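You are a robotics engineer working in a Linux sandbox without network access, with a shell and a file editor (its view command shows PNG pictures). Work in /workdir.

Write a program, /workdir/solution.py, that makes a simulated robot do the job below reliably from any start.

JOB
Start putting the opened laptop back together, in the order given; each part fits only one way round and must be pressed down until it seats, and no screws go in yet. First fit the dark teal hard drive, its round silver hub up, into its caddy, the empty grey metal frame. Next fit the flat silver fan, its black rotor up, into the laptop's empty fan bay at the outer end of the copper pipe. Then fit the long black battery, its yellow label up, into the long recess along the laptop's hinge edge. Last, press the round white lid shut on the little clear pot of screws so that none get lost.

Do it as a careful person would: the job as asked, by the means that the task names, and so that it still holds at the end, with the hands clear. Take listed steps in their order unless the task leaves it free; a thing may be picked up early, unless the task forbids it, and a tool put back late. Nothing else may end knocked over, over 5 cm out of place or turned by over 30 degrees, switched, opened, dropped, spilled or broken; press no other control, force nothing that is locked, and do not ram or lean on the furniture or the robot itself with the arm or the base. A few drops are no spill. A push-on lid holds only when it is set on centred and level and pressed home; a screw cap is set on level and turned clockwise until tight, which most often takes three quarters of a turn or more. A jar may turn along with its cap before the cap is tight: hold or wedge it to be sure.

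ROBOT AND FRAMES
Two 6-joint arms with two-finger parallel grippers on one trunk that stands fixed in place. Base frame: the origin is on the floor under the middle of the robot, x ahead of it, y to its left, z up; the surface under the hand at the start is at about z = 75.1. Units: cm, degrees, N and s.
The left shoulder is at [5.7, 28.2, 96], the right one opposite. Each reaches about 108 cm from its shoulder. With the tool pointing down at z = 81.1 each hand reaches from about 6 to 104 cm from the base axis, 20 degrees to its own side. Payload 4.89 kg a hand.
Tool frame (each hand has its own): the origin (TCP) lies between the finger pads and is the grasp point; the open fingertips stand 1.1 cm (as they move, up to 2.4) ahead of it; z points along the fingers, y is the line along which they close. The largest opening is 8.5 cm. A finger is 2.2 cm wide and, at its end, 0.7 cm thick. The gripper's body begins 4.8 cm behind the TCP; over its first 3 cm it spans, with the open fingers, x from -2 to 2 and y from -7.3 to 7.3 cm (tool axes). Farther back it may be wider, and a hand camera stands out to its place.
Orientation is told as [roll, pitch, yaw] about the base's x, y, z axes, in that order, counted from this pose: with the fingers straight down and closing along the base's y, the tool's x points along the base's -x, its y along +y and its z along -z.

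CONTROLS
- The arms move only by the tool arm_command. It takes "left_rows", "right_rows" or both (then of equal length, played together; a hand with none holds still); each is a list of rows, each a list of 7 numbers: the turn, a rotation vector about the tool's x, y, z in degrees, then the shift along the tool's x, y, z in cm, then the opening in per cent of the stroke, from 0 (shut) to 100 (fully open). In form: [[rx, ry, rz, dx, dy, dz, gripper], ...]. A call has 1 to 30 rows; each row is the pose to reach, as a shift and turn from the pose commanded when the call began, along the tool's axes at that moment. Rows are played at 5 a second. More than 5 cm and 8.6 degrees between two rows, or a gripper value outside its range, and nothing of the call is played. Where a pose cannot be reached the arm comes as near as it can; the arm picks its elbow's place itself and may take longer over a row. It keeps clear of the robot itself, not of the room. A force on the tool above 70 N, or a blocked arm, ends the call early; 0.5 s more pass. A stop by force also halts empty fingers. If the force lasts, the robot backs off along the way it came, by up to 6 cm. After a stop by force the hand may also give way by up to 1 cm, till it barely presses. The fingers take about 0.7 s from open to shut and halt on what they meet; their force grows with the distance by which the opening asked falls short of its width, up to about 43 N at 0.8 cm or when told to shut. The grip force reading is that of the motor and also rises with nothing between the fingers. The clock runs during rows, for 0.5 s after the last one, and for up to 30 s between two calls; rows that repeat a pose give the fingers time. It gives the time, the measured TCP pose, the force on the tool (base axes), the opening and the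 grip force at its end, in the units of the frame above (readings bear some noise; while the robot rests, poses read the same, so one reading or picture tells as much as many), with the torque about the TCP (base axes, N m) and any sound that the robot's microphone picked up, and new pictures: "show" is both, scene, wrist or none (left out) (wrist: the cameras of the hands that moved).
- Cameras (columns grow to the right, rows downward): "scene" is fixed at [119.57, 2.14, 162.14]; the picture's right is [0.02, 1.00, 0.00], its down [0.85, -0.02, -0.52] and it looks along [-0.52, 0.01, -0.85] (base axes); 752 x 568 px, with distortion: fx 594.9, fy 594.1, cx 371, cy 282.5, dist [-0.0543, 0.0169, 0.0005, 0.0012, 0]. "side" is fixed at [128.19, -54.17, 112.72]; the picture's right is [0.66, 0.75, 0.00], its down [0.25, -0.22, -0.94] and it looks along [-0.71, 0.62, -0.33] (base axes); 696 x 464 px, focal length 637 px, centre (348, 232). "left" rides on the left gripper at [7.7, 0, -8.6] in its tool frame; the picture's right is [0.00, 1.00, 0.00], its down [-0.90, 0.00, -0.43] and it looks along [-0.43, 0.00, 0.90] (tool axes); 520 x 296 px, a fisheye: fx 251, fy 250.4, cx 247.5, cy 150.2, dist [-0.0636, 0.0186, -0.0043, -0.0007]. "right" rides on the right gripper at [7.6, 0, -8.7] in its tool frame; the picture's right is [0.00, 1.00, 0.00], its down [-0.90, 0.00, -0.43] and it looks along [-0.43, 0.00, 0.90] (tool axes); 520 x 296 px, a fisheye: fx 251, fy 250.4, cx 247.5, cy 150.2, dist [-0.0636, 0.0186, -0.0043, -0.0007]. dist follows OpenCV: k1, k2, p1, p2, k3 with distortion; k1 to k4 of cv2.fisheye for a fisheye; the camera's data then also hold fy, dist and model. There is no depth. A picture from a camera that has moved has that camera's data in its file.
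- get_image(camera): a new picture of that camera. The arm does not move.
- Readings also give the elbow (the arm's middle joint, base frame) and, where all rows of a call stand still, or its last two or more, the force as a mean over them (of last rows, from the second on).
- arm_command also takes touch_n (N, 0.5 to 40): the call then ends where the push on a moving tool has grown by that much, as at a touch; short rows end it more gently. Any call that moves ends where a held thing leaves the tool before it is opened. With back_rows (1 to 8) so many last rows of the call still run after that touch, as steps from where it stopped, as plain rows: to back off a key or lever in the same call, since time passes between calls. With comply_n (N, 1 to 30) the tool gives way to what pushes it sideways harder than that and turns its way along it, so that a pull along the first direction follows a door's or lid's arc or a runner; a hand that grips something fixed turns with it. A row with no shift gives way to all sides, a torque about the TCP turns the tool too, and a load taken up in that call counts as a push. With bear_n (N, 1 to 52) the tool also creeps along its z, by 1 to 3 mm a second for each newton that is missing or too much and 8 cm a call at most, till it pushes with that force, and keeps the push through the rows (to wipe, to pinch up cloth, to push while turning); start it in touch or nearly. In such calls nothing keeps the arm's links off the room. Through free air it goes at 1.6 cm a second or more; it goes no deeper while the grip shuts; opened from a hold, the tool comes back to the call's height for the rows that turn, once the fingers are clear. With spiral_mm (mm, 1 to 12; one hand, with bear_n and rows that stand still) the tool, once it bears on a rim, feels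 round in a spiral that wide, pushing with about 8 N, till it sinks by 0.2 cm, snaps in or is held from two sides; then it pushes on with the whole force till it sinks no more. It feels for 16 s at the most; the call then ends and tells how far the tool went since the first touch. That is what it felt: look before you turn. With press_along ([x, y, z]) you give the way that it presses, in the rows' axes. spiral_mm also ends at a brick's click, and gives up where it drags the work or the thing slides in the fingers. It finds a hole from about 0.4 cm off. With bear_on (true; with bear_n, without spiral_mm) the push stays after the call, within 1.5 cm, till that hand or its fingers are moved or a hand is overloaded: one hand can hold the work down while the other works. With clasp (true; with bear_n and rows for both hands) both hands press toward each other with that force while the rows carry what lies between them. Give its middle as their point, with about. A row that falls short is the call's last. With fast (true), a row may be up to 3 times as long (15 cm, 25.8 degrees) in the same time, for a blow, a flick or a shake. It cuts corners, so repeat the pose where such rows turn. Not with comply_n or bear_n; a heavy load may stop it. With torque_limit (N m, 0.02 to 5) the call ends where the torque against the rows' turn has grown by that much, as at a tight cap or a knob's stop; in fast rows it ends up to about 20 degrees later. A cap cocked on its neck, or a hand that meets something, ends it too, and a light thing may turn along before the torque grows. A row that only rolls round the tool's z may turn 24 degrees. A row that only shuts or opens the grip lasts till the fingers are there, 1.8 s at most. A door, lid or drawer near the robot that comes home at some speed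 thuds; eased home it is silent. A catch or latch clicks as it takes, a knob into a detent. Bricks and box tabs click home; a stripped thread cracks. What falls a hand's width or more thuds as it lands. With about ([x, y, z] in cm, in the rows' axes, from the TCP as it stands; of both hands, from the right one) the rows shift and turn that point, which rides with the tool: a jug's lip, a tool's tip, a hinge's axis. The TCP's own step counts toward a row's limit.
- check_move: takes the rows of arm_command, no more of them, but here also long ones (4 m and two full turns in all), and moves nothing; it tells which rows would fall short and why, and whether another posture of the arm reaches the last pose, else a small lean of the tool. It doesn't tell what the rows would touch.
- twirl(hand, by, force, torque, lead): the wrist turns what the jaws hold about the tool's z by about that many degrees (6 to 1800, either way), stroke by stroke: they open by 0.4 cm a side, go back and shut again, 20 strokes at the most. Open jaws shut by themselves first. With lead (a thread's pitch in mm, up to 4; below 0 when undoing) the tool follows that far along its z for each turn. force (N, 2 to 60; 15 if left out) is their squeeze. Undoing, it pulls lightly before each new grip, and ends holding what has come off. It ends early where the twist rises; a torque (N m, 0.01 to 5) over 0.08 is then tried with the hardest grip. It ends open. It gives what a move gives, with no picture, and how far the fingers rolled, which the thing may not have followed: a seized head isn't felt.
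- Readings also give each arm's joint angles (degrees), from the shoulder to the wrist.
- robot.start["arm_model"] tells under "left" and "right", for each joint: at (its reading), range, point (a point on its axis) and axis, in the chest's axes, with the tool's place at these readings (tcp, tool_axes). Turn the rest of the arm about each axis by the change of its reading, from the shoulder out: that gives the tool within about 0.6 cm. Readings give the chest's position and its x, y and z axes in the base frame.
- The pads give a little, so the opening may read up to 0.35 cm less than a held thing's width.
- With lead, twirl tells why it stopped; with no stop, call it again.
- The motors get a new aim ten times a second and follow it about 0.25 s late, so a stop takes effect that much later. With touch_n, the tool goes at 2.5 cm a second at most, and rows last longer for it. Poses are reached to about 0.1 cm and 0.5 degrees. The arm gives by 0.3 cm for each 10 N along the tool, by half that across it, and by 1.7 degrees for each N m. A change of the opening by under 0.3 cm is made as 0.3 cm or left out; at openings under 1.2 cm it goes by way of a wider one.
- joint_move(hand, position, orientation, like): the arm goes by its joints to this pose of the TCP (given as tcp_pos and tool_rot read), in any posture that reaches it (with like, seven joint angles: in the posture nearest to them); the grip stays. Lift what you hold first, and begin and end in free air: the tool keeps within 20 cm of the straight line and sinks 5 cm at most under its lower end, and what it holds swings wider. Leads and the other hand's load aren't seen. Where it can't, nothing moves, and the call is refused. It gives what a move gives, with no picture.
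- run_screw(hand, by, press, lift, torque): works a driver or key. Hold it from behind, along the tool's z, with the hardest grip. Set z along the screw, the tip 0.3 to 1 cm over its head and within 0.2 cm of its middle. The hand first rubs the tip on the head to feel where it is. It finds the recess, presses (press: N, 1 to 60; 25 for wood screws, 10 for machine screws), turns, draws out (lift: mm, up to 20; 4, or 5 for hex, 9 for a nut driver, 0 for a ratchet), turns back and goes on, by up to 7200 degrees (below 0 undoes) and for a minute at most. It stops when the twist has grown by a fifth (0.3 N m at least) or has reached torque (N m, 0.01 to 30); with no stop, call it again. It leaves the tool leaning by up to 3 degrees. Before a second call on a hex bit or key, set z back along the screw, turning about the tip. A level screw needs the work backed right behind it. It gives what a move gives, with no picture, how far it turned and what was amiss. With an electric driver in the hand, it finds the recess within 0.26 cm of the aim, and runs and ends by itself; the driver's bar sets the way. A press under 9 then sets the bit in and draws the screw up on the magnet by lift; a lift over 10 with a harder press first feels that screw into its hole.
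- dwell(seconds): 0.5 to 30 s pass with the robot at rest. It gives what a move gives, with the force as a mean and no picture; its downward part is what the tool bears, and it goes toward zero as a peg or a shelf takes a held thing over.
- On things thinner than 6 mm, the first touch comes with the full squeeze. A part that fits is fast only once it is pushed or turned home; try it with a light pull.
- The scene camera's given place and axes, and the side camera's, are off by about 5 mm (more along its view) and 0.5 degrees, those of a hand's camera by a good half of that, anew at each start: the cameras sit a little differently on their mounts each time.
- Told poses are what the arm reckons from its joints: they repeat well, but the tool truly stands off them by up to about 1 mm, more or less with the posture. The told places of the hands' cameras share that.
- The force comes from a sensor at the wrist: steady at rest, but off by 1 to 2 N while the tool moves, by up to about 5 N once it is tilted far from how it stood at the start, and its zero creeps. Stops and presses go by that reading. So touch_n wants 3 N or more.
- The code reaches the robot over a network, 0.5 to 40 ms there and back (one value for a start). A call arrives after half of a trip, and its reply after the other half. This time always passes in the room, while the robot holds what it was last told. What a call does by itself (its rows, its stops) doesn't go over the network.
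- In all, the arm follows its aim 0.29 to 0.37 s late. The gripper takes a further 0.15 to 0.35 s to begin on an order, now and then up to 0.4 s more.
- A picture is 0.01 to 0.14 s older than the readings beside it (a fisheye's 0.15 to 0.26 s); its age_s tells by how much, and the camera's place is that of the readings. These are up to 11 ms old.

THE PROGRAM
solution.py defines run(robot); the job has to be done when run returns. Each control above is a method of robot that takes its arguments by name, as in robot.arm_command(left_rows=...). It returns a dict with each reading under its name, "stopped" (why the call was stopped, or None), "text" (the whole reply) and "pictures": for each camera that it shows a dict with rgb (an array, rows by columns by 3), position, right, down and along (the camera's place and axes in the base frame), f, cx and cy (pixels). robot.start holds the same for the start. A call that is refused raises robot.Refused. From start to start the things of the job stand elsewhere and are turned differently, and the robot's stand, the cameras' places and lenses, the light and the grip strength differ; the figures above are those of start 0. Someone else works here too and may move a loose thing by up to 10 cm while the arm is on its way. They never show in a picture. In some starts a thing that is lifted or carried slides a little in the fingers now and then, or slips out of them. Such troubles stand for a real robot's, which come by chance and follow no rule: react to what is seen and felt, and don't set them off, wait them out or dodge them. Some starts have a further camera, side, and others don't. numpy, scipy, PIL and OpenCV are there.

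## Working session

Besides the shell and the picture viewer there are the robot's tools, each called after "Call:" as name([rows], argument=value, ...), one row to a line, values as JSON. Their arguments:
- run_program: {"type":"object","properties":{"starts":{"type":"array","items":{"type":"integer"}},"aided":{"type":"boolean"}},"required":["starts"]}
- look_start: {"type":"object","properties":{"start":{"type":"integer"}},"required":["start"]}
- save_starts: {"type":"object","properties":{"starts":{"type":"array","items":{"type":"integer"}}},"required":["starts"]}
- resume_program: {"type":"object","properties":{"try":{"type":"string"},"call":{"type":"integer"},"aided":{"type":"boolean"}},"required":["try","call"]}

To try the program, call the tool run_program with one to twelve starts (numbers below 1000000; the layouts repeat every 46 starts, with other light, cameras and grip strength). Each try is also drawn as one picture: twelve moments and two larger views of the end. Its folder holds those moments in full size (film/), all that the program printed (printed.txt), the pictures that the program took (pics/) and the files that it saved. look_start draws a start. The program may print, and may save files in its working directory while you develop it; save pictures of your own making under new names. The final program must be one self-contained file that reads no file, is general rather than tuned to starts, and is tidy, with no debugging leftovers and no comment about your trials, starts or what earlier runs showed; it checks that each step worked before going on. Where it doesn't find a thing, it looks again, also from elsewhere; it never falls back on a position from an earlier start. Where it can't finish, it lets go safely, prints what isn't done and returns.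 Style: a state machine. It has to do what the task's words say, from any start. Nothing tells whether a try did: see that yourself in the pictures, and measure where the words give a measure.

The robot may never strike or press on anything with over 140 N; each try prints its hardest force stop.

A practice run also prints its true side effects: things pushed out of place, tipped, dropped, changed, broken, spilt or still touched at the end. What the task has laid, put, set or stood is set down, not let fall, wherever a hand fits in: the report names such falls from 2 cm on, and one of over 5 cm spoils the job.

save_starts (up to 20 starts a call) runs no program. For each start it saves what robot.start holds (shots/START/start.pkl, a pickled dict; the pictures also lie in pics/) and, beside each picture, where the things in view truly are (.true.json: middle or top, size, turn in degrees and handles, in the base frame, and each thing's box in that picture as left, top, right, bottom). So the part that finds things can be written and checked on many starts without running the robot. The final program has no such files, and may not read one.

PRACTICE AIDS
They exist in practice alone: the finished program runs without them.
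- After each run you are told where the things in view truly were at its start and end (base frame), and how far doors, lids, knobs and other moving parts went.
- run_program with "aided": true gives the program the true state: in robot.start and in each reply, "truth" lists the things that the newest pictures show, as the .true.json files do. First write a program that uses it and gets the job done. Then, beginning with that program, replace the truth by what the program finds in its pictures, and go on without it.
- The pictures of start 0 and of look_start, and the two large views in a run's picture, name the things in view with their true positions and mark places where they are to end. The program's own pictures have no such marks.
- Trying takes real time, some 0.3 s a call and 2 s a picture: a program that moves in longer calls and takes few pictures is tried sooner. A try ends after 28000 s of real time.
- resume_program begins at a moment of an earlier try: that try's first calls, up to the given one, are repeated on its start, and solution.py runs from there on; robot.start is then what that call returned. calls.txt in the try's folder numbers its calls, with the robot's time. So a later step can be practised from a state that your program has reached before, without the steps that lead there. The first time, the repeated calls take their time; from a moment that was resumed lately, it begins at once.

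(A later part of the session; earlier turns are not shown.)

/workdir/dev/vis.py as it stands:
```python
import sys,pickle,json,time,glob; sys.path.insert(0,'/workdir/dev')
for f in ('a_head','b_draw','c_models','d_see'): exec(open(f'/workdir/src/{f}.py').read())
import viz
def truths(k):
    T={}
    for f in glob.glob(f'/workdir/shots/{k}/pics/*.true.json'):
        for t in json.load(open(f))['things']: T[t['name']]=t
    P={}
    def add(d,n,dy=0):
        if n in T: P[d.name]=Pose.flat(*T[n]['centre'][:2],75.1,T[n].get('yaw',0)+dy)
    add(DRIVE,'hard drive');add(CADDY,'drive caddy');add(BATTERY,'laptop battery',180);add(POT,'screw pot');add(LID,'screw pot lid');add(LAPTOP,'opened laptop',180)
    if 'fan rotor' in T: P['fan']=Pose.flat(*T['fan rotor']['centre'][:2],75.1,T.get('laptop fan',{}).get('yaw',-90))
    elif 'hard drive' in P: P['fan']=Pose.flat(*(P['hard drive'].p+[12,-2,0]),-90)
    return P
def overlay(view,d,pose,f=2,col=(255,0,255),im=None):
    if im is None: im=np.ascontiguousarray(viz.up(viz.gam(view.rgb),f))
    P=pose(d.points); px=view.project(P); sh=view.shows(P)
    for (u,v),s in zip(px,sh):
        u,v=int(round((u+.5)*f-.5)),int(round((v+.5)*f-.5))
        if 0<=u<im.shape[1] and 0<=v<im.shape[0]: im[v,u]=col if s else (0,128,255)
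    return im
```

Call:
run_program(starts=[58,71,73,91,57,63])

```text
start 58: the program ran to its end; ended at 421 s after 286 calls; force stops 0; side effects: none; picture: runs/018_start58/film.png
truly, at the start (base frame, cm): drive caddy middle [78.7, 7.7, 75.4], turned 168.0 degrees; opened laptop middle [49.6, 13.3, 76.5], turned -89.0 degrees; screw pot middle [60.3, -9.0, 76.1], turned -90.0 degrees; screw pot lid middle [57.0, -18.0, 75.4], turned -90.0 degrees; toothbrush middle [54.9, -8.3, 75.8], turned 23.0 degrees; solid state drive middle [75.5, -33.0, 75.4], turned -98.0 degrees; 4 GB memory module middle [55.9, 21.2, 76.6], turned -89.0 degrees; steel parts dish middle [90.0, 33.0, 76.6], turned -90.0 degrees; hard drive middle [79.0, 18.0, 75.4], turned 0.0 degrees; copper heat sink middle [47.3, 24.5, 76.6], turned -89.0 degrees; laptop battery middle [68.6, 11.4, 75.5], turned -90.0 degrees; wireless card middle [46.8, 18.1, 76.7], turned -89.0 degrees; 8 GB memory module middle [82.0, -40.0, 75.2], turned -78.0 degrees; fan rotor middle [91.0, 16.0, 75.4], turned to 0.0 degrees (shut 0.0, open 360.0); laptop screen lid middle [49.7, 13.3, 75.3], turned to -0.0 degrees (shut 0.0, open 130.0); laptop fan middle [91.6, 15.8, 75.4], turned -90.0 degrees
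truly, at the end (base frame, cm): drive caddy middle [78.7, 7.7, 75.4], turned 168.0 degrees; opened laptop middle [49.6, 13.4, 76.5], turned -89.0 degrees; screw pot middle [60.4, -9.0, 76.1], turned -90.0 degrees; copper heat sink middle [47.3, 24.5, 76.6], turned -89.0 degrees; laptop fan middle [44.2, 24.4, 76.5], turned -89.0 degrees; fan rotor middle [43.6, 24.6, 76.5], turned to 0.1 degrees (shut 0.0, open 360.0); 4 GB memory module middle [55.9, 21.3, 76.6], turned -89.0 degrees; wireless card middle [46.8, 18.1, 76.7], turned -89.0 degrees; laptop battery middle [38.9, 12.6, 76.6], turned -89.0 degrees; laptop screen lid middle [49.7, 13.4, 75.3], turned to -0.0 degrees (shut 0.0, open 130.0); solid state drive middle [75.5, -33.0, 75.4], turned -98.0 degrees
truly, parts that move: fan rotor turns from 0 (shut) to 360 (open) degrees: 0 at the start, 0 to 0.1 on the way, 0.1 at the end; laptop screen lid turns from 0 (shut) to 130 (open) degrees: -0 at the start, -0 to -0 on the way, -0 at the end
hard drive f p ASIDE g f p c l l l l l g f P f fan f p c l g f battery f p c l g f lid f p c l g f

start 71: the program ran to its end; ended at 394 s after 256 calls; force stops 0; side effects: none; picture: runs/018_start71/film.png
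truly, at the start (base frame, cm): drive caddy middle [88.5, 8.0, 75.4], turned 162.0 degrees; opened laptop middle [49.6, 18.3, 76.5], turned -89.0 degrees; screw pot middle [60.3, -4.0, 76.1], turned -90.0 degrees; screw pot lid middle [57.0, -13.0, 75.4], turned -90.0 degrees; solid state drive middle [75.5, -28.0, 75.4], turned -98.0 degrees; toothbrush middle [54.9, -3.3, 75.8], turned 23.0 degrees; 4 GB memory module middle [55.9, 26.2, 76.6], turned -89.0 degrees; copper heat sink middle [47.3, 29.5, 76.6], turned -89.0 degrees; steel parts dish middle [90.0, 38.0, 76.6], turned -90.0 degrees; 8 GB memory module middle [82.0, -35.0, 75.2], turned -78.0 degrees; hard drive middle [79.0, 23.0, 75.4], turned 0.0 degrees; wireless card middle [46.8, 23.1, 76.7], turned -89.0 degrees; laptop battery middle [68.6, 16.4, 75.5], turned -90.0 degrees; wireless card screw middle [45.3, 23.0, 76.6], turned -89.0 degrees; laptop charging plug middle [96.5, -23.9, 75.5], turned 0.0 degrees; laptop screen lid middle [49.7, 18.3, 75.3], turned to -0.0 degrees (shut 0.0, open 130.0)
truly, at the end (base frame, cm): drive caddy middle [88.5, 8.1, 75.4], turned 162.0 degrees; opened laptop middle [49.6, 18.3, 76.5], turned -89.0 degrees; screw pot middle [60.4, -3.9, 76.1], turned -90.0 degrees; copper heat sink middle [47.3, 29.5, 76.6], turned -89.0 degrees; laptop fan middle [44.1, 29.3, 76.5], turned -89.0 degrees; fan rotor middle [43.6, 29.5, 76.5], turned to 0.1 degrees (shut 0.0, open 360.0); wireless card middle [46.8, 23.1, 76.7], turned -89.0 degrees; 4 GB memory module middle [55.8, 26.2, 76.6], turned -89.0 degrees; laptop battery middle [38.9, 17.5, 76.6], turned -89.0 degrees; laptop screen lid middle [49.7, 18.3, 75.3], turned to -0.0 degrees (shut 0.0, open 130.0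); laptop charger cord middle [74.3, -67.2, 77.6]
truly, parts that move: laptop screen lid turns from 0 (shut) to 130 (open) degrees: -0 at the start, -0 to -0 on the way, -0 at the end; fan rotor turns from 0 (shut) to 360 (open) degrees: 0 at the start, 0 to 0.1 on the way, 0.1 at the end
hard drive f p ASIDE g f p c l g f P f fan f p c l g f battery f p c l g f lid f p c l g f

start 73: the program ran to its end; ended at 449 s after 314 calls; force stops 0; side effects: none; picture: runs/018_start73/film.png
truly, at the start (base frame, cm): drive caddy middle [89.0, 0.4, 75.4], turned 159.0 degrees; opened laptop middle [49.6, 13.3, 76.5], turned -89.0 degrees; screw pot middle [60.3, -9.0, 76.1], turned -90.0 degrees; caddy screw middle [88.0, 33.0, 76.3], turned -90.0 degrees; fan screw middle [88.5, 31.5, 76.3], turned -90.0 degrees; hard drive middle [79.0, 18.0, 75.4], turned 0.0 degrees; caddy screw middle [90.0, 31.0, 76.3], turned -90.0 degrees; steel parts dish middle [90.0, 33.0, 76.6], turned -90.0 degrees; 4 GB memory module middle [55.9, 21.2, 76.6], turned -89.0 degrees; screw pot lid middle [57.0, -18.0, 75.4], turned -90.0 degrees; solid state drive middle [75.5, -33.0, 75.4], turned -98.0 degrees; laptop battery middle [68.6, 11.4, 75.5], turned -90.0 degrees; copper heat sink middle [47.3, 24.5, 76.6], turned -89.0 degrees; fan rotor middle [91.0, 16.0, 75.4], turned to 0.0 degrees (shut 0.0, open 360.0); toothbrush middle [54.9, -8.3, 75.8], turned 23.0 degrees; laptop fan middle [91.6, 15.8, 75.4], turned -90.0 degrees
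truly, at the end (base frame, cm): drive caddy middle [89.0, 0.4, 75.4], turned 159.0 degrees; opened laptop middle [49.6, 13.3, 76.5], turned -89.0 degrees; screw pot middle [60.4, -9.0, 76.1], turned -90.0 degrees; copper heat sink middle [47.3, 24.5, 76.6], turned -89.0 degrees; laptop fan middle [44.2, 24.3, 76.5], turned -89.0 degrees; fan rotor middle [43.6, 24.5, 76.5], turned to 0.1 degrees (shut 0.0, open 360.0); 4 GB memory module middle [55.9, 21.2, 76.6], turned -89.0 degrees; wireless card middle [46.8, 18.1, 76.7], turned -89.0 degrees; laptop battery middle [39.0, 12.5, 76.6], turned -89.0 degrees; laptop screen lid middle [49.7, 13.3, 75.3], turned to -0.0 degrees (shut 0.0, open 130.0); solid state drive middle [75.5, -33.0, 75.4], turned -98.0 degrees
truly, parts that move: fan rotor turns from 0 (shut) to 360 (open) degrees: 0 at the start, -0.1 to 0.1 on the way, 0.1 at the end; laptop screen lid turns from 0 (shut) to 130 (open) degrees: -0 at the start, -0 to -0 on the way, -0 at the end
hard drive f p ASIDE g f p c l l l l l g f P f P f fan f p c l g f P f battery f p c l g f lid f p c l g f

start 91: the program ran to its end; ended at 336 s after 214 calls; force stops 0; side effects: none; picture: runs/018_start91/film.png
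truly, at the start (base frame, cm): drive caddy middle [81.9, 6.7, 75.4], turned 140.0 degrees; opened laptop middle [52.5, 21.1, 76.5], turned 87.0 degrees; screw pot middle [60.3, -4.0, 76.1], turned -90.0 degrees; screw pot lid middle [57.0, -13.0, 75.4], turned -90.0 degrees; toothbrush middle [54.9, -3.3, 75.8], turned 23.0 degrees; copper heat sink middle [54.0, 9.8, 76.6], turned 87.0 degrees; laptop screen lid middle [52.4, 21.1, 75.3], turned to -0.0 degrees (shut 0.0, open 130.0); 4 GB memory module middle [45.7, 13.6, 76.6], turned 87.0 degrees; wireless card middle [55.0, 16.2, 76.7], turned 87.0 degrees; solid state drive middle [75.5, -28.0, 75.4], turned -98.0 degrees; laptop battery middle [68.6, 16.4, 75.5], turned -90.0 degrees; hard drive middle [79.0, 23.0, 75.4], turned 0.0 degrees; steel parts dish middle [90.0, 38.0, 76.6], turned -90.0 degrees; 8 GB memory module middle [82.0, -35.0, 75.2], turned -78.0 degrees
truly, at the end (base frame, cm): drive caddy middle [81.8, 6.9, 75.4], turned 140.0 degrees; opened laptop middle [52.4, 21.2, 76.5], turned 87.0 degrees; screw pot middle [60.4, -4.0, 76.1], turned -90.0 degrees; laptop screen lid middle [52.3, 21.2, 75.3], turned to -0.0 degrees (shut 0.0, open 130.0); laptop battery middle [63.1, 21.3, 76.6], turned 87.0 degrees; wireless card middle [54.9, 16.2, 76.7], turned 87.0 degrees; laptop charger cord middle [74.3, -67.2, 77.6]; 4 GB memory module middle [45.6, 13.7, 76.6], turned 87.0 degrees; wireless card screw middle [56.3, 16.2, 76.6], turned 87.0 degrees
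truly, parts that move: laptop screen lid turns from 0 (shut) to 130 (open) degrees: -0 at the start, -0 to -0 on the way, -0 at the end; fan rotor turns from 0 (shut) to 360 (open) degrees: 0 at the start, -7.3 to 0 on the way, -7.2 at the end
hard drive f p c l g f P f fan f p c l g f battery f p c l g f lid f p c l g f

start 57: the program ran to its end; ended at 545 s after 387 calls; force stops 0; side effects: none; picture: runs/018_start57/film.png
truly, at the start (base frame, cm): drive caddy middle [91.0, 3.7, 75.4], turned -103.0 degrees; opened laptop middle [44.6, 13.3, 76.5], turned -89.0 degrees; screw pot middle [55.3, -9.0, 76.1], turned -90.0 degrees; screw pot lid middle [52.0, -18.0, 75.4], turned -90.0 degrees; toothbrush middle [49.9, -8.3, 75.8], turned 23.0 degrees; 4 GB memory module middle [50.9, 21.2, 76.6], turned -89.0 degrees; solid state drive middle [70.5, -33.0, 75.4], turned -98.0 degrees; copper heat sink middle [42.3, 24.5, 76.6], turned -89.0 degrees; laptop battery middle [63.6, 11.4, 75.5], turned -90.0 degrees; laptop screen lid middle [44.7, 13.3, 75.3], turned to -0.0 degrees (shut 0.0, open 130.0); wireless card middle [41.8, 18.1, 76.7], turned -89.0 degrees; hard drive middle [74.0, 18.0, 75.4], turned 0.0 degrees; steel parts dish middle [85.0, 33.0, 76.6], turned -90.0 degrees; 8 GB memory module middle [77.0, -40.0, 75.2], turned -78.0 degrees
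truly, at the end (base frame, cm): drive caddy middle [89.4, 4.1, 75.4], turned -103.0 degrees; opened laptop middle [44.7, 13.4, 76.5], turned -89.0 degrees; screw pot middle [55.3, -9.0, 76.1], turned -90.0 degrees; copper heat sink middle [42.4, 24.5, 76.6], turned -89.0 degrees; laptop fan middle [39.3, 24.4, 76.5], turned -89.0 degrees; fan rotor middle [38.7, 24.5, 76.5], turned to 0.1 degrees (shut 0.0, open 360.0); heat sink screw middle [45.6, 24.3, 76.7], turned -89.0 degrees; heat sink screw middle [48.4, 24.4, 76.7], turned -89.0 degrees; 4 GB memory module middle [51.0, 21.3, 76.6], turned -89.0 degrees; heat sink screw middle [45.4, 19.2, 76.7], turned -89.0 degrees; heat sink screw middle [48.3, 19.2, 76.7], turned -89.0 degrees; wireless card middle [41.9, 18.1, 76.7], turned -89.0 degrees; wireless card screw middle [40.5, 18.1, 76.6], turned -89.0 degrees; solid state drive middle [70.5, -33.0, 75.4], turned -98.0 degrees; screw pot lid middle [52.0, -18.0, 75.4], turned -90.0 degrees; laptop charger cord middle [69.3, -72.2, 77.6]
truly, parts that move: laptop screen lid turns from 0 (shut) to 130 (open) degrees: -0 at the start, -0 to -0 on the way, -0 at the end; fan rotor turns from 0 (shut) to 360 (open) degrees: 0 at the start, 0 to 0.1 on the way, 0.1 at the end
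Stopped: there is no place to set the battery down
Not done: fit the battery into its recess
Not done: press the lid shut on the pot of screws
hard drive f SLIDE f p c l g f P f fan f p c l g f P f battery f p SLIP f p SLIP f p c l l l l l l l l l l l l l ASIDE g

start 63: the program ran to its end; ended at 915 s after 656 calls; force stops 0; side effects: none; picture: runs/018_start63/film.png
truly, at the start (base frame, cm): drive caddy middle [94.0, -6.7, 75.4], turned 57.0 degrees; opened laptop middle [54.6, 13.3, 76.5], turned -89.0 degrees; screw pot middle [65.3, -9.0, 76.1], turned -90.0 degrees; screw pot lid middle [62.0, -18.0, 75.4], turned -90.0 degrees; toothbrush middle [59.9, -8.3, 75.8], turned 23.0 degrees; 4 GB memory module middle [60.9, 21.2, 76.6], turned -89.0 degrees; copper heat sink middle [52.3, 24.5, 76.6], turned -89.0 degrees; wireless card middle [51.8, 18.1, 76.7], turned -89.0 degrees; laptop screen lid middle [54.7, 13.3, 75.3], turned to -0.0 degrees (shut 0.0, open 130.0); laptop battery middle [73.6, 11.4, 75.5], turned -90.0 degrees; hard drive middle [84.0, 18.0, 75.4], turned 0.0 degrees; solid state drive middle [80.5, -33.0, 75.4], turned -98.0 degrees; caddy screw middle [93.0, 33.0, 76.3], turned -90.0 degrees; caddy screw middle [95.0, 31.0, 76.3], turned -90.0 degrees; steel parts dish middle [95.0, 33.0, 76.6], turned -90.0 degrees; caddy screw middle [95.0, 35.0, 76.3], turned -90.0 degrees
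truly, at the end (base frame, cm): drive caddy middle [94.1, -6.7, 75.4], turned 57.0 degrees; opened laptop middle [54.6, 13.3, 76.5], turned -88.0 degrees; screw pot middle [65.4, -9.0, 76.1], turned -90.0 degrees; copper heat sink middle [52.3, 24.4, 76.6], turned -88.0 degrees; laptop fan middle [49.1, 24.3, 76.5], turned -89.0 degrees; fan rotor middle [48.6, 24.4, 76.5], turned to 0.1 degrees (shut 0.0, open 360.0); wireless card middle [51.8, 18.0, 76.7], turned -88.0 degrees; 4 GB memory module middle [60.9, 21.2, 76.6], turned -88.0 degrees; laptop battery middle [44.0, 12.4, 76.6], turned -89.0 degrees
truly, parts that move: laptop screen lid turns from 0 (shut) to 130 (open) degrees: -0 at the start, -0 to -0 on the way, -0 at the end; fan rotor turns from 0 (shut) to 360 (open) degrees: 0 at the start, 0 to 0.2 on the way, 0.1 at the end
hard drive f p SLIP f p ASIDE g f p c SLIP f p c SLIP f p c l l l l l l l l l l l l l ASIDE g f p SLIP f p c l l g f P f fan f SLIDE f SLIDE f p c l g f battery f p c l l l l l l l l l l g f lid f p c l g f
```

```bash
cd /workdir; awk '/FIND battery/{f=1} f' runs/018_start57/trace.txt | cut -c1-170 | head -130
```

```text
t215 c142 FIND battery [left] 
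     v31 REC battery (63.70 11.43 75.06 | 90.17 t3.1) fit 1.00 shown 1.00 [1.0, 1.0, 0.81, 0.81, 0.96]
     v32 laptop (44.57 13.33 75.10 | 91.35 t0.0) fit 0.91 shown 1.38 moved 0.01 [ 0.14  0.07 -0.02 -0.28 -0.1  -0.4 ]
t235 c155 JUDGE battery [left] miss (-1.72 -29.73 -1.16 | -1.18 t3.1) snapped False
t235 c155 PLAN battery [left] 
t235 c155 PICK battery [left] left 180 0 spare 24.4 9.7 aside None
     v35 battery (63.71 11.45 75.07 | 90.17 t3.1) fit 1.00 shown 0.89 moved 0.02 
     feel True off goal (-0.02 0.02 0.52 | -0.17 t0.1) tip 0.13 F [-0.1 -0.4  0.7] w 4.37
     v36 battery (63.72 11.48 75.07 | 90.18 t3.1) fit 1.00 shown 0.75 moved 0.03 
     v37 HELD (-0.04 0.01 -2.55 | -179.94 t0.1) [1.0, 1.0, 0.89, 0.87]
      >> t254 STOP stopped in row 5 (left hand): the held thing left the tool; the commanded pose is now the measured o
t256 c168 LET_GO battery [left] held (-0.04 0.01 -2.55 | -179.94 t0.1) w 2.37 miss (-1.61 -29.75 1.71 | -1.00 t3.5)
t259 c170 FIND battery [left] 
     v38 REC battery (63.28 11.40 75.05 | 90.60 t3.4) fit 1.00 shown 1.00 [0.09, 1.0, 0.21, 0.19, 0.95]
     v39 laptop (44.56 13.33 75.10 | 91.24 t0.0) fit 0.92 shown 1.36 moved 0.01 [ 0.15  0.07 -0.01 -0.27 -0.14 -0.29]
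t278 c183 JUDGE battery [left] miss (-1.71 -29.33 -1.17 | -0.63 t3.4) snapped False
t278 c183 PLAN battery [left] 
t278 c183 PICK battery [left] left 180 0 spare 24.6 9.7 aside None
     v42 battery (63.33 11.45 75.05 | 90.42 t3.4) fit 1.00 shown 0.88 moved 0.07 
     feel True off goal (-0.02 0.07 0.54 | -0.15 t0.3) tip 0.13 F [0.4 0.1 0.5] w 4.4
     v43 battery (63.35 11.44 75.05 | 90.45 t3.4) fit 1.00 shown 0.75 moved 0.02 
     v44 HELD (0.00 0.00 -2.53 | -179.78 t0.3) [0.99, 1.0, 0.9, 0.87]
      >> t298 STOP stopped in row 5 (left hand): the held thing left the tool; the commanded pose is now the measured o
t300 c196 LET_GO battery [left] held (0.00 0.00 -2.53 | -179.78 t0.3) w 2.33 miss (-1.65 -29.42 1.70 | -0.73 t3.4)
t303 c198 FIND battery [left] 
     v45 REC battery (63.01 11.40 75.07 | 90.76 t3.0) fit 1.00 shown 1.00 [0.07, 1.0, 0.24, 0.25, 0.96, 1.0]
     v46 laptop (44.55 13.34 75.10 | 91.16 t0.0) fit 0.92 shown 1.37 moved 0.01 [ 0.16  0.08 -0.   -0.28 -0.18 -0.21]
t322 c211 JUDGE battery [left] miss (-1.68 -29.07 -1.15 | -0.41 t3.0) snapped False
t322 c211 PLAN battery [left] 
t322 c211 PICK battery [left] left 180 0 spare 24.6 9.7 aside None
     v49 battery (63.04 11.41 75.07 | 90.58 t3.0) fit 1.00 shown 0.88 moved 0.03 
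     feel True off goal (-0.03 0.03 0.50 | -0.17 t0.2) tip 0.12 F [ 0.1 -0.4  0.7] w 4.4
     v50 battery (63.08 11.41 75.07 | 90.60 t3.0) fit 1.00 shown 0.75 moved 0.04 
     v51 HELD (-0.04 0.01 -2.48 | -179.84 t0.2) [1.0, 1.0, 0.9, 0.87]
t341 c223 CARRY battery [left] held (-0.04 0.01 -2.48 | -179.84 t0.2) w 3.26
     v52 HELD (-0.07 -0.07 -2.48 | 179.96 t0.2) [0.99, 1.0, 0.9, 0.88]
     v53 HELD (-0.06 -0.03 -2.48 | 179.91 t0.2) [0.98, 1.0, 0.89, 0.87]
     v53 laptop (44.61 13.34 75.10 | 91.13 t0.0) fit 0.93 shown 0.23 moved 0.06 
t345 c227 LOWER battery [left] held (-0.06 -0.03 -2.48 | 179.91 t0.2) w 3.26
     v54 HELD (-0.07 -0.04 -2.49 | 179.92 t0.2) [0.96, 1.0, 0.89, 0.87]
     v54 laptop (44.59 13.37 75.10 | 91.13 t0.0) fit 0.86 shown 0.11 moved 0.03 
     feel True off goal (0.04 0.03 0.68 | 0.30 t0.4) tip 1.63 F [ 0.   0.2 -0.6] w 3.18
t358 c238 LOWER battery [left] held (-0.07 -0.04 -2.49 | 179.92 t0.2) w 3.18
     v55 HELD (-0.06 -0.07 -2.49 | 179.87 t0.2) [0.95, 1.0, 0.89, 0.86]
     v55 laptop (44.59 13.36 75.10 | 91.11 t0.0) fit 0.90 shown 0.12 moved 0.01 
     feel True off goal (-0.04 -0.03 0.69 | -0.14 t0.5) tip 1.65 F [ 0.6  0.3 -1.9] w 3.18
t371 c248 LOWER battery [left] held (-0.06 -0.07 -2.49 | 179.87 t0.2) w 3.18
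     v56 HELD (-0.05 -0.08 -2.50 | 179.90 t0.2) [0.95, 1.0, 0.89, 0.86]
     v56 laptop (44.56 13.35 75.10 | 91.10 t0.0) fit 0.85 shown 0.12 moved 0.03 
     feel True off goal (0.06 0.01 0.71 | -0.11 t0.5) tip 1.68 F [-0.4 -0.8 -1.7] w 3.18
t383 c258 LOWER battery [left] held (-0.05 -0.08 -2.50 | 179.90 t0.2) w 3.18
     v57 HELD (-0.04 -0.05 -2.50 | 179.90 t0.2) [0.96, 1.0, 0.89, 0.87]
     v57 laptop (44.60 13.40 75.10 | 91.09 t0.0) fit 0.80 shown 0.11 moved 0.07 
     feel True off goal (0.02 -0.01 0.81 | 0.11 t0.2) tip 1.78 F [ 0.   0.3 -1.7] w 3.18
t394 c268 LOWER battery [left] held (-0.04 -0.05 -2.50 | 179.90 t0.2) w 3.18
     v58 HELD (-0.08 -0.08 -2.50 | 179.87 t0.2) [0.94, 1.0, 0.89, 0.87]
     v58 laptop (44.65 13.42 75.10 | 91.09 t0.0) fit 0.81 shown 0.12 moved 0.05 
     feel True off goal (-0.04 0.06 0.73 | 0.07 t0.4) tip 1.69 F [ 0.6  0.1 -1.2] w 3.18
t405 c277 LOWER battery [left] held (-0.08 -0.08 -2.50 | 179.87 t0.2) w 3.18
     v59 HELD (-0.07 -0.06 -2.51 | 179.88 t0.2) [0.98, 1.0, 0.89, 0.87]
     v59 laptop (44.67 13.40 75.10 | 91.08 t0.0) fit 0.89 shown 0.13 moved 0.02 
     feel True off goal (-0.05 -0.03 0.72 | -0.40 t0.4) tip 1.70 F [ 0.1  0.3 -1.6] w 3.18
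t416 c286 LOWER battery [left] held (-0.07 -0.06 -2.51 | 179.88 t0.2) w 3.18
     v60 HELD (-0.05 -0.07 -2.51 | 179.90 t0.2) [0.98, 1.0, 0.89, 0.87]
     v60 laptop (44.70 13.41 75.10 | 91.09 t0.0) fit 0.86 shown 0.12 moved 0.03 
     feel True off goal (-0.03 0.05 0.78 | 0.10 t0.4) tip 1.75 F [ 1.4  0.6 -1.3] w 3.18
t426 c295 LOWER battery [left] held (-0.05 -0.07 -2.51 | 179.90 t0.2) w 3.18
     v61 HELD (-0.04 -0.06 -2.51 | 179.89 t0.2) [1.0, 1.0, 0.89, 0.87]
     v61 laptop (44.71 13.39 75.10 | 91.11 t0.0) fit 0.85 shown 0.11 moved 0.02 
     feel True off goal (-0.04 0.04 0.73 | 0.08 t0.3) tip 1.70 F [ 0.3  0.2 -1.9] w 3.18
     push [-2, 3, 9, 15, 20, 26, 32, 37, 45, 4] sank 0.23 False
t451 c315 LOWER battery [left] held (-0.04 -0.06 -2.51 | 179.89 t0.2) w 3.18
     v62 HELD (-0.04 -0.10 -2.52 | 179.88 t0.2) [0.98, 1.0, 0.9, 0.88]
     v62 laptop (44.67 13.38 75.10 | 91.11 t0.0) fit 0.85 shown 0.11 moved 0.04 
     feel True off goal (-0.02 -0.06 0.76 | 0.18 t0.4) tip 1.75 F [0.6 0.7 2. ] w 3.18
t461 c323 LOWER battery [left] held (-0.04 -0.10 -2.52 | 179.88 t0.2) w 3.18
     v63 HELD (-0.04 -0.09 -2.52 | 179.93 t0.2) [0.97, 1.0, 0.89, 0.85]
     v63 laptop (44.69 13.36 75.10 | 91.08 t0.0) fit 0.88 shown 0.13 moved 0.03 
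     feel True off goal (-0.01 0.02 0.71 | 0.15 t0.6) tip 1.69 F [ 0.6  0.6 -1.6] w 3.15
     push [3, 5, 10, 15, 18, 24, 31, 38, 44, 4] sank 0.22 False
t485 c342 LOWER battery [left] held (-0.04 -0.09 -2.52 | 179.93 t0.2) w 3.18
     v64 HELD (-0.06 -0.11 -2.52 | 179.89 t0.2) [0.99, 1.0, 0.9, 0.88]
     v64 laptop (44.68 13.40 75.10 | 91.08 t0.0) fit 0.87 shown 0.13 moved 0.04 
     feel True off goal (-0.00 0.02 0.53 | 0.01 t0.2) tip 1.51 F [ 0.6  0.4 -1.9] w 3.18
     push [3, 9, 14, 20, 28, 32, 38, 42, 48, 5] sank 0.04 False
t511 c363 LOWER battery [left] held (-0.06 -0.11 -2.52 | 179.89 t0.2) w 3.18
     v65 HELD (-0.06 -0.10 -2.53 | 179.88 t0.2) [1.0, 1.0, 0.9, 0.87]
     v65 laptop (44.69 13.40 75.10 | 91.08 t0.0) fit 0.85 shown 0.11 moved 0.01 
     feel True off goal (0.04 -0.12 0.79 | 0.00 t0.5) tip 1.79 F [ 0.3  0.2 -1. ] w 3.15
t523 c373 LOWER battery [left] held (-0.06 -0.10 -2.53 | 179.88 t0.2) w 3.15
     v66 HELD (-0.04 -0.10 -2.53 | 179.87 t0.2) [0.99, 1.0, 0.89, 0.85]
     v66 laptop (44.75 13.41 75.10 | 91.06 t0.0) fit 0.86 shown 0.12 moved 0.07 
     feel True off goal (0.03 0.06 0.84 | 0.01 t0.4) tip 1.83 F [ 0.2  0.5 -1.5] w 3.15
t532 c381 PUT_ASIDE battery [left] held (-0.04 -0.10 -2.53 | 179.87 t0.2) w 3.15
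Stopped: there is no place to set the battery down
     feel True off goal (0.00 0.03 1.91 | 0.00 t0.4) tip 1.84 F [ 0.5  0.3 -1.1] w 3.15
t536 c382 LET_GO battery [left] held (-0.04 -0.10 -2.53 | 179.87 t0.2) w 3.15 miss (0.04 0.14 0.49 | 0.01 t0.4)
Not done: fit the battery into its recess
Not done: press the lid shut on the pot of screws
END t545
```

View /workdir/runs/018_start57/film.png

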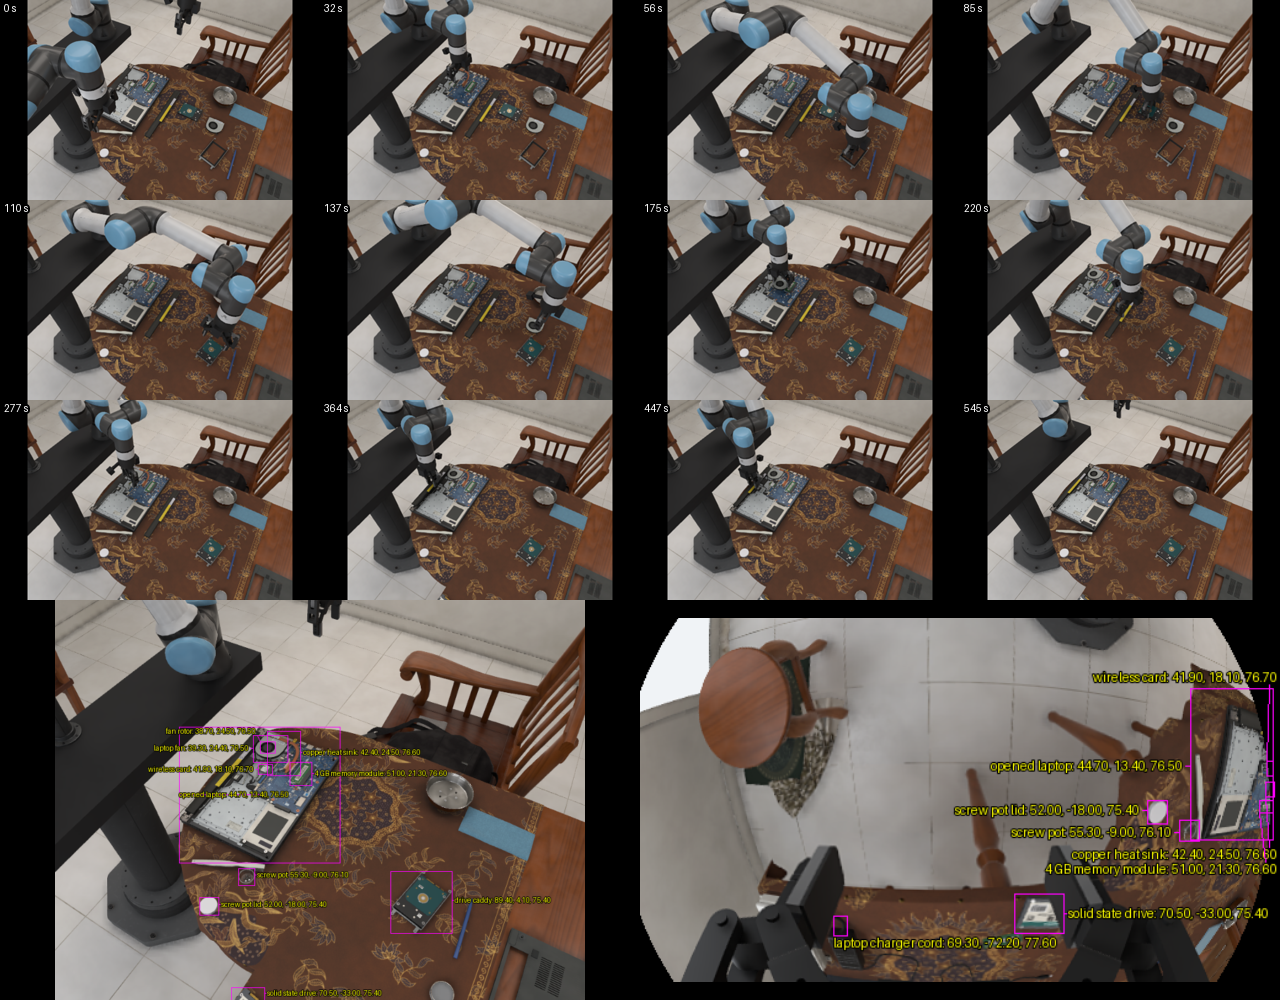

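```bash
cd /workdir && python dev/show.py 018_start57 51,53,54,64 1.5
```

```text
(no output)
```

View /workdir/tmp/a.png

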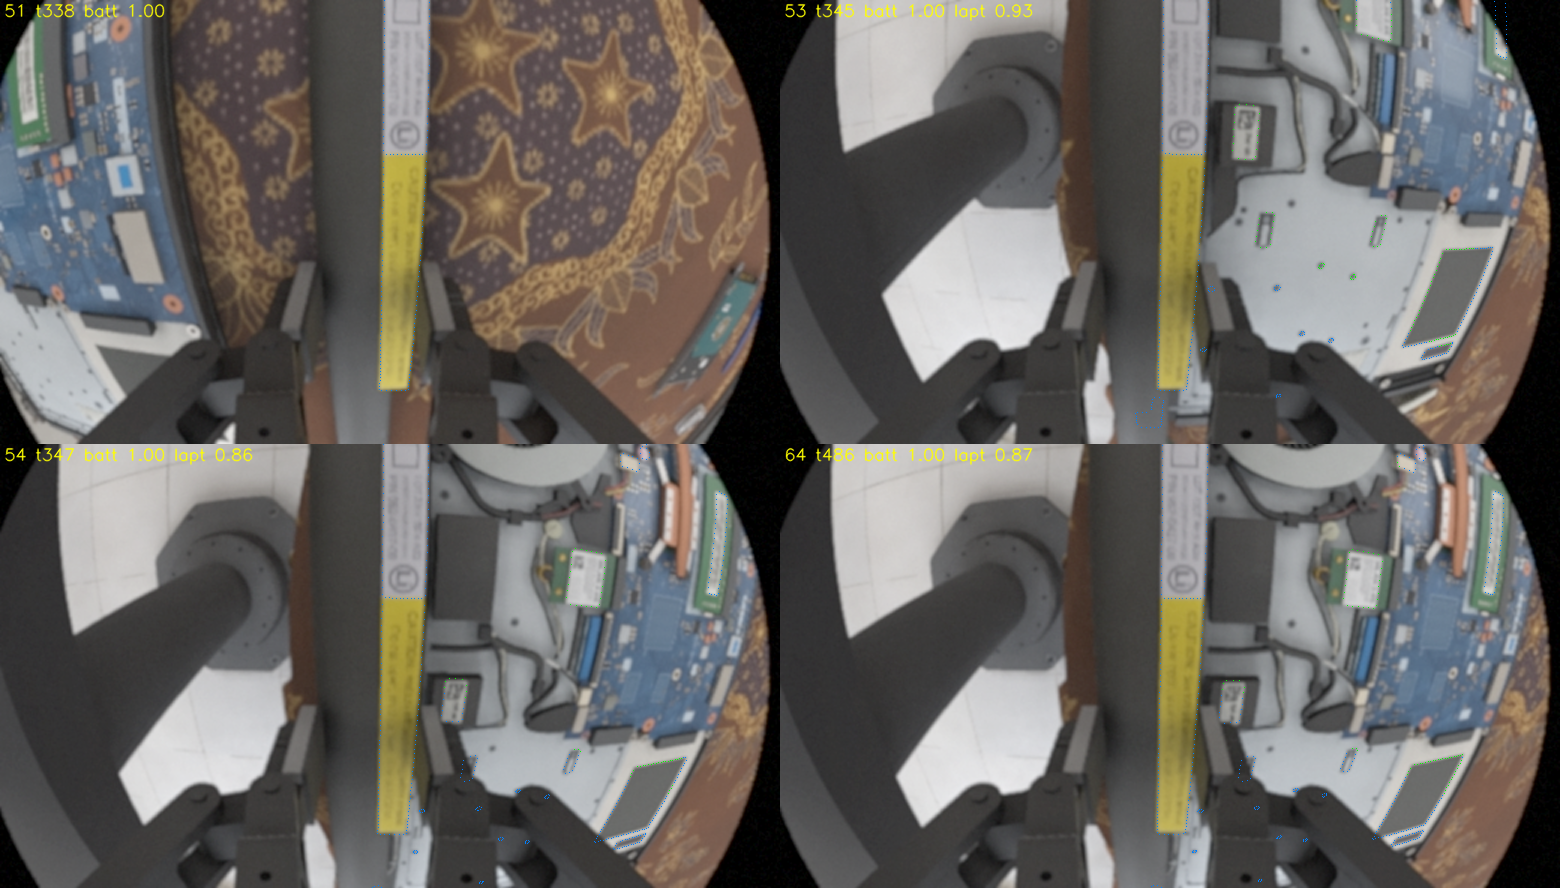

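```bash
cd /workdir && for s in 58 71 73 91 63; do echo == $s; awk '/FIND battery/{f=1} /FIND lid/{f=0} f' runs/018_start$s/trace.txt | grep -E "REC|PICK|feel|push|heard|LET_GO|JUDGE|HELD" | cut -c1-150 | head -48; done
```

```text
== 58
     v36 REC battery (68.70 11.44 75.10 | 89.95 t0.0) fit 1.00 shown 1.00 [1.0, 1.0, 1.0, 1.0, 0.22, 0.22, 1.0, 1.0, 0.15]
t305 c204 JUDGE battery [left] miss (-1.66 -29.69 -1.12 | -1.23 t0.0) snapped False
t305 c204 PICK battery [left] left 180 0 spare 21.6 13.4 aside None
     feel True off goal (0.01 -0.03 0.36 | -0.17 t0.2) tip 0.01 F [0.2 0.2 1.8] w 4.44
     v42 HELD (-0.01 0.01 -2.47 | -179.69 t0.4) [0.99, 1.0, 0.9, 0.89]
     v43 HELD (-0.01 0.04 -2.48 | -179.69 t0.4) [0.99, 1.0, 0.9, 0.89]
     v44 HELD (0.00 -0.00 -2.48 | -179.72 t0.4) [0.98, 1.0, 0.89, 0.89]
     v45 HELD (0.05 0.02 -2.58 | -179.89 t1.4) [0.92, 1.0, 0.9, 0.88]
     feel True off goal (-0.03 0.02 0.51 | -0.23 t0.4) tip 1.56 F [ 0.8 -0.7 -1.7] w 3.29
      >> t347 heard: snap
     push [0, 5, 10, 12, 19, 3] sank 0.26 True
t350 c236 LET_GO battery [left] held (0.05 0.02 -2.58 | -179.89 t1.4) w 3.29 miss (0.02 -0.03 -0.10 | -0.22 t0.6)
     v46 REC battery (38.99 12.59 76.19 | 90.72 t1.4) fit 0.99 shown 1.00 [0.99, 0.99, 0.15, 0.15, 0.99]
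t359 c242 JUDGE battery [left] miss (0.01 -0.03 -0.03 | -0.35 t1.4) snapped True
== 71
     v32 REC battery (68.70 16.37 75.10 | 89.85 t0.0) fit 1.00 shown 1.00 [1.0, 1.0, 1.0, 1.0, 0.16, 0.16, 1.0, 1.0, 0.32]
t276 c174 JUDGE battery [left] miss (-1.66 -29.73 -1.12 | -1.22 t0.0) snapped False
t276 c174 PICK battery [left] left 180 0 spare 22.9 10.2 aside None
     feel True off goal (-0.04 -0.03 0.39 | 0.05 t0.1) tip 0.04 F [0.1 0.5 1. ] w 4.4
     v38 HELD (-0.00 0.05 -2.42 | -179.92 t0.4) [1.0, 1.0, 0.89, 0.88]
     v39 HELD (-0.01 0.05 -2.42 | -179.92 t0.4) [0.98, 1.0, 0.89, 0.88]
     v40 HELD (0.02 0.02 -2.43 | -179.90 t0.4) [0.99, 1.0, 0.9, 0.88]
     v41 HELD (-0.03 0.07 -2.43 | -179.93 t0.4) [0.96, 1.0, 0.89, 0.88]
     feel True off goal (0.01 -0.01 0.50 | 0.03 t0.1) tip 1.41 F [-0.8  0.3 -2. ] w 3.32
      >> t317 heard: snap
     push [2, 10, 12, 18, 4] sank 0.15 True
t319 c205 LET_GO battery [left] held (-0.03 0.07 -2.43 | -179.93 t0.4) w 3.32 miss (0.06 -0.02 0.00 | -0.07 t0.1)
     v42 REC battery (38.97 17.52 76.17 | 90.87 t0.6) fit 1.00 shown 1.00 [0.99, 1.0, 0.17, 0.16, 0.99, 0.18]
t329 c211 JUDGE battery [left] miss (0.02 -0.02 -0.05 | -0.21 t0.6) snapped True
== 73
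     v40 REC battery (68.76 11.39 75.10 | 89.95 t0.0) fit 1.00 shown 1.00 [1.0, 1.0, 1.0, 1.0, 0.15, 0.16, 1.0, 1.0, 0.14]
t341 c233 JUDGE battery [left] miss (-1.71 -29.70 -1.12 | -1.26 t0.0) snapped False
t341 c233 PICK battery [left] left 180 0 spare 21.6 13.4 aside None
     feel True off goal (0.04 0.06 0.38 | 0.10 t0.0) tip 0.03 F [0.  0.2 1. ] w 4.44
     v46 HELD (-0.01 0.05 -2.44 | 179.97 t0.1) [1.0, 1.0, 0.89, 0.88]
     v47 HELD (-0.00 0.05 -2.44 | -179.98 t0.1) [1.0, 1.0, 0.89, 0.88]
     v48 HELD (0.00 0.04 -2.45 | -179.94 t0.1) [0.99, 1.0, 0.89, 0.86]
     v49 HELD (0.02 0.05 -2.45 | -179.99 t0.1) [1.0, 1.0, 0.89, 0.87]
     feel True off goal (-0.03 0.02 0.48 | 0.13 t0.1) tip 1.42 F [-0.5  0.  -0.9] w 3.32
      >> t378 heard: snap
     push [2, 7, 13, 17, 2] sank 0.13 True
t380 c263 LET_GO battery [left] held (0.02 0.05 -2.45 | -179.99 t0.1) w 3.32 miss (0.07 -0.01 -0.00 | 0.13 t0.1)
     v50 REC battery (39.05 12.46 76.21 | 91.17 t0.7) fit 1.00 shown 1.00 [1.0, 1.0, 0.07, 0.1, 1.0, 0.09]
t389 c269 JUDGE battery [left] miss (0.00 0.00 -0.01 | -0.04 t0.7) snapped True
== 91
     v26 REC battery (68.67 16.42 75.10 | 89.87 t0.0) fit 1.00 shown 1.00 [0.08, 0.11, 1.0, 1.0, 0.24, 0.25, 1.0, 1.0, 0.31]
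t210 c128 JUDGE battery [left] miss (4.50 5.83 -1.12 | -177.08 t0.0) snapped False
t210 c128 PICK battery [left] left 180 0 spare 22.9 19.2 aside None
     feel True off goal (0.01 -0.00 0.34 | -0.22 t0.1) tip -0.00 F [-0.3  0.2  0.9] w 4.4
     v32 HELD (0.04 0.08 -2.43 | 179.82 t0.1) [1.0, 1.0, 0.89, 0.87]
     v33 HELD (0.01 0.07 -2.43 | 179.85 t0.1) [1.0, 1.0, 0.89, 0.88]
     v34 HELD (0.03 0.07 -2.44 | 179.87 t0.1) [0.98, 0.98, 0.88, 0.85]
     v35 HELD (0.07 0.05 -2.44 | 179.82 t0.1) [1.0, 1.0, 0.89, 0.87]
     feel True off goal (0.04 -0.01 0.45 | -0.31 t0.2) tip 1.37 F [-0.1 -0.2 -1. ] w 3.32
      >> t256 heard: snap
     push [3, 6, 11, 14, 19, 2] sank 0.17 True
t259 c162 LET_GO battery [left] held (0.07 0.05 -2.44 | 179.82 t0.1) w 3.32 miss (0.00 -0.00 -0.07 | -0.31 t0.2)
     v36 REC battery (63.02 21.24 76.25 | -93.18 t0.3) fit 1.00 shown 1.00 [1.0, 1.0, 0.45, 0.47, 1.0, 0.46]
t270 c168 JUDGE battery [left] miss (-0.01 -0.04 0.03 | -0.17 t0.3) snapped True
== 63
     v92 REC battery (73.71 11.43 75.10 | 89.94 t0.0) fit 1.00 shown 1.00 [1.0, 1.0, 1.0, 1.0, 0.22, 0.23, 1.0, 1.0, 0.32]
t703 c492 JUDGE battery [left] miss (-1.67 -29.68 -1.12 | -1.17 t0.0) snapped False
t703 c492 PICK battery [left] left 180 0 spare 17.1 17.3 aside None
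     feel True off goal (-0.01 -0.04 0.40 | -0.07 t0.1) tip 0.05 F [0.4 0.7 0.7] w 4.44
     v98 HELD (-0.00 0.06 -2.45 | -179.85 t0.1) [1.0, 1.0, 0.89, 0.88]
     v99 HELD (-0.01 -0.00 -2.45 | -179.88 t0.1) [0.98, 1.0, 0.9, 0.87]
     v100 HELD (0.03 0.02 -2.46 | -179.92 t0.1) [0.97, 1.0, 0.9, 0.88]
     v101 HELD (0.01 0.01 -2.46 | -179.97 t0.1) [0.98, 1.0, 0.89, 0.88]
     feel True off goal (0.03 0.04 0.95 | -0.25 t0.1) tip 1.89 F [ 1.1  0.7 -2. ] w 3.29
     v102 HELD (-0.01 0.02 -2.46 | -179.96 t0.1) [0.95, 1.0, 0.89, 0.87]
     feel True off goal (0.05 -0.04 0.92 | -0.25 t0.4) tip 1.86 F [ 0.3  0.8 -0.8] w 3.29
     v103 HELD (0.05 -0.01 -2.47 | -179.96 t0.1) [0.98, 1.0, 0.89, 0.88]
     feel True off goal (-0.00 -0.02 0.93 | -0.35 t0.3) tip 1.87 F [ 0.2  0.4 -0.8] w 3.25
     v104 HELD (0.02 0.04 -2.47 | 179.98 t0.1) [0.98, 1.0, 0.89, 0.87]
     feel True off goal (-0.06 0.02 0.93 | 0.18 t0.2) tip 1.87 F [0.3 1.3 1.2] w 3.25
     v105 HELD (0.01 0.02 -2.48 | -179.97 t0.1) [0.95, 1.0, 0.89, 0.85]
     feel True off goal (0.01 0.05 0.92 | -0.28 t0.2) tip 1.87 F [ 0.1  0.9 -2.6] w 3.25
     v106 HELD (0.04 0.02 -2.48 | -179.95 t0.1) [0.97, 1.0, 0.89, 0.87]
     feel True off goal (0.04 0.00 0.95 | -0.27 t0.3) tip 1.90 F [-0.1  0.9 -2.4] w 3.25
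     v107 HELD (0.04 0.01 -2.48 | -179.97 t0.1) [0.99, 1.0, 0.89, 0.88]
     feel True off goal (-0.05 0.06 0.93 | -0.10 t0.4) tip 1.88 F [ 1.2  0.8 -2.3] w 3.25
     v108 HELD (0.03 0.00 -2.49 | -180.00 t0.1) [0.96, 0.99, 0.89, 0.86]
     feel True off goal (-0.02 0.04 0.91 | 0.07 t0.3) tip 1.87 F [ 0.1  0.5 -2.4] w 3.25
     v109 HELD (0.03 -0.01 -2.49 | -179.96 t0.1) [0.98, 1.0, 0.89, 0.86]
     feel True off goal (-0.07 -0.02 0.96 | 0.01 t0.4) tip 1.92 F [ 0.5  0.7 -2.8] w 3.25
     v110 HELD (0.02 -0.02 -2.49 | 179.99 t0.1) [0.98, 1.0, 0.89, 0.88]
     feel True off goal (-0.15 -0.02 0.75 | -0.04 t1.1) tip 1.72 F [0.4 1.6 1.6] w 3.25
      >> t836 heard: snap
     push [3, 8, 10, 14, 17, 8] sank 0.34 True
t838 c602 LET_GO battery [left] held (0.02 -0.02 -2.49 | 179.99 t0.1) w 3.25 miss (-0.05 0.04 0.06 | 0.06 t1.4)
     v111 REC battery (44.02 12.44 76.24 | 91.15 t1.9) fit 1.00 shown 1.00 [1.0, 1.0, 0.15, 0.15, 1.0, 0.15]
t848 c608 JUDGE battery [left] miss (-0.00 0.03 0.02 | -0.06 t1.9) snapped True
```

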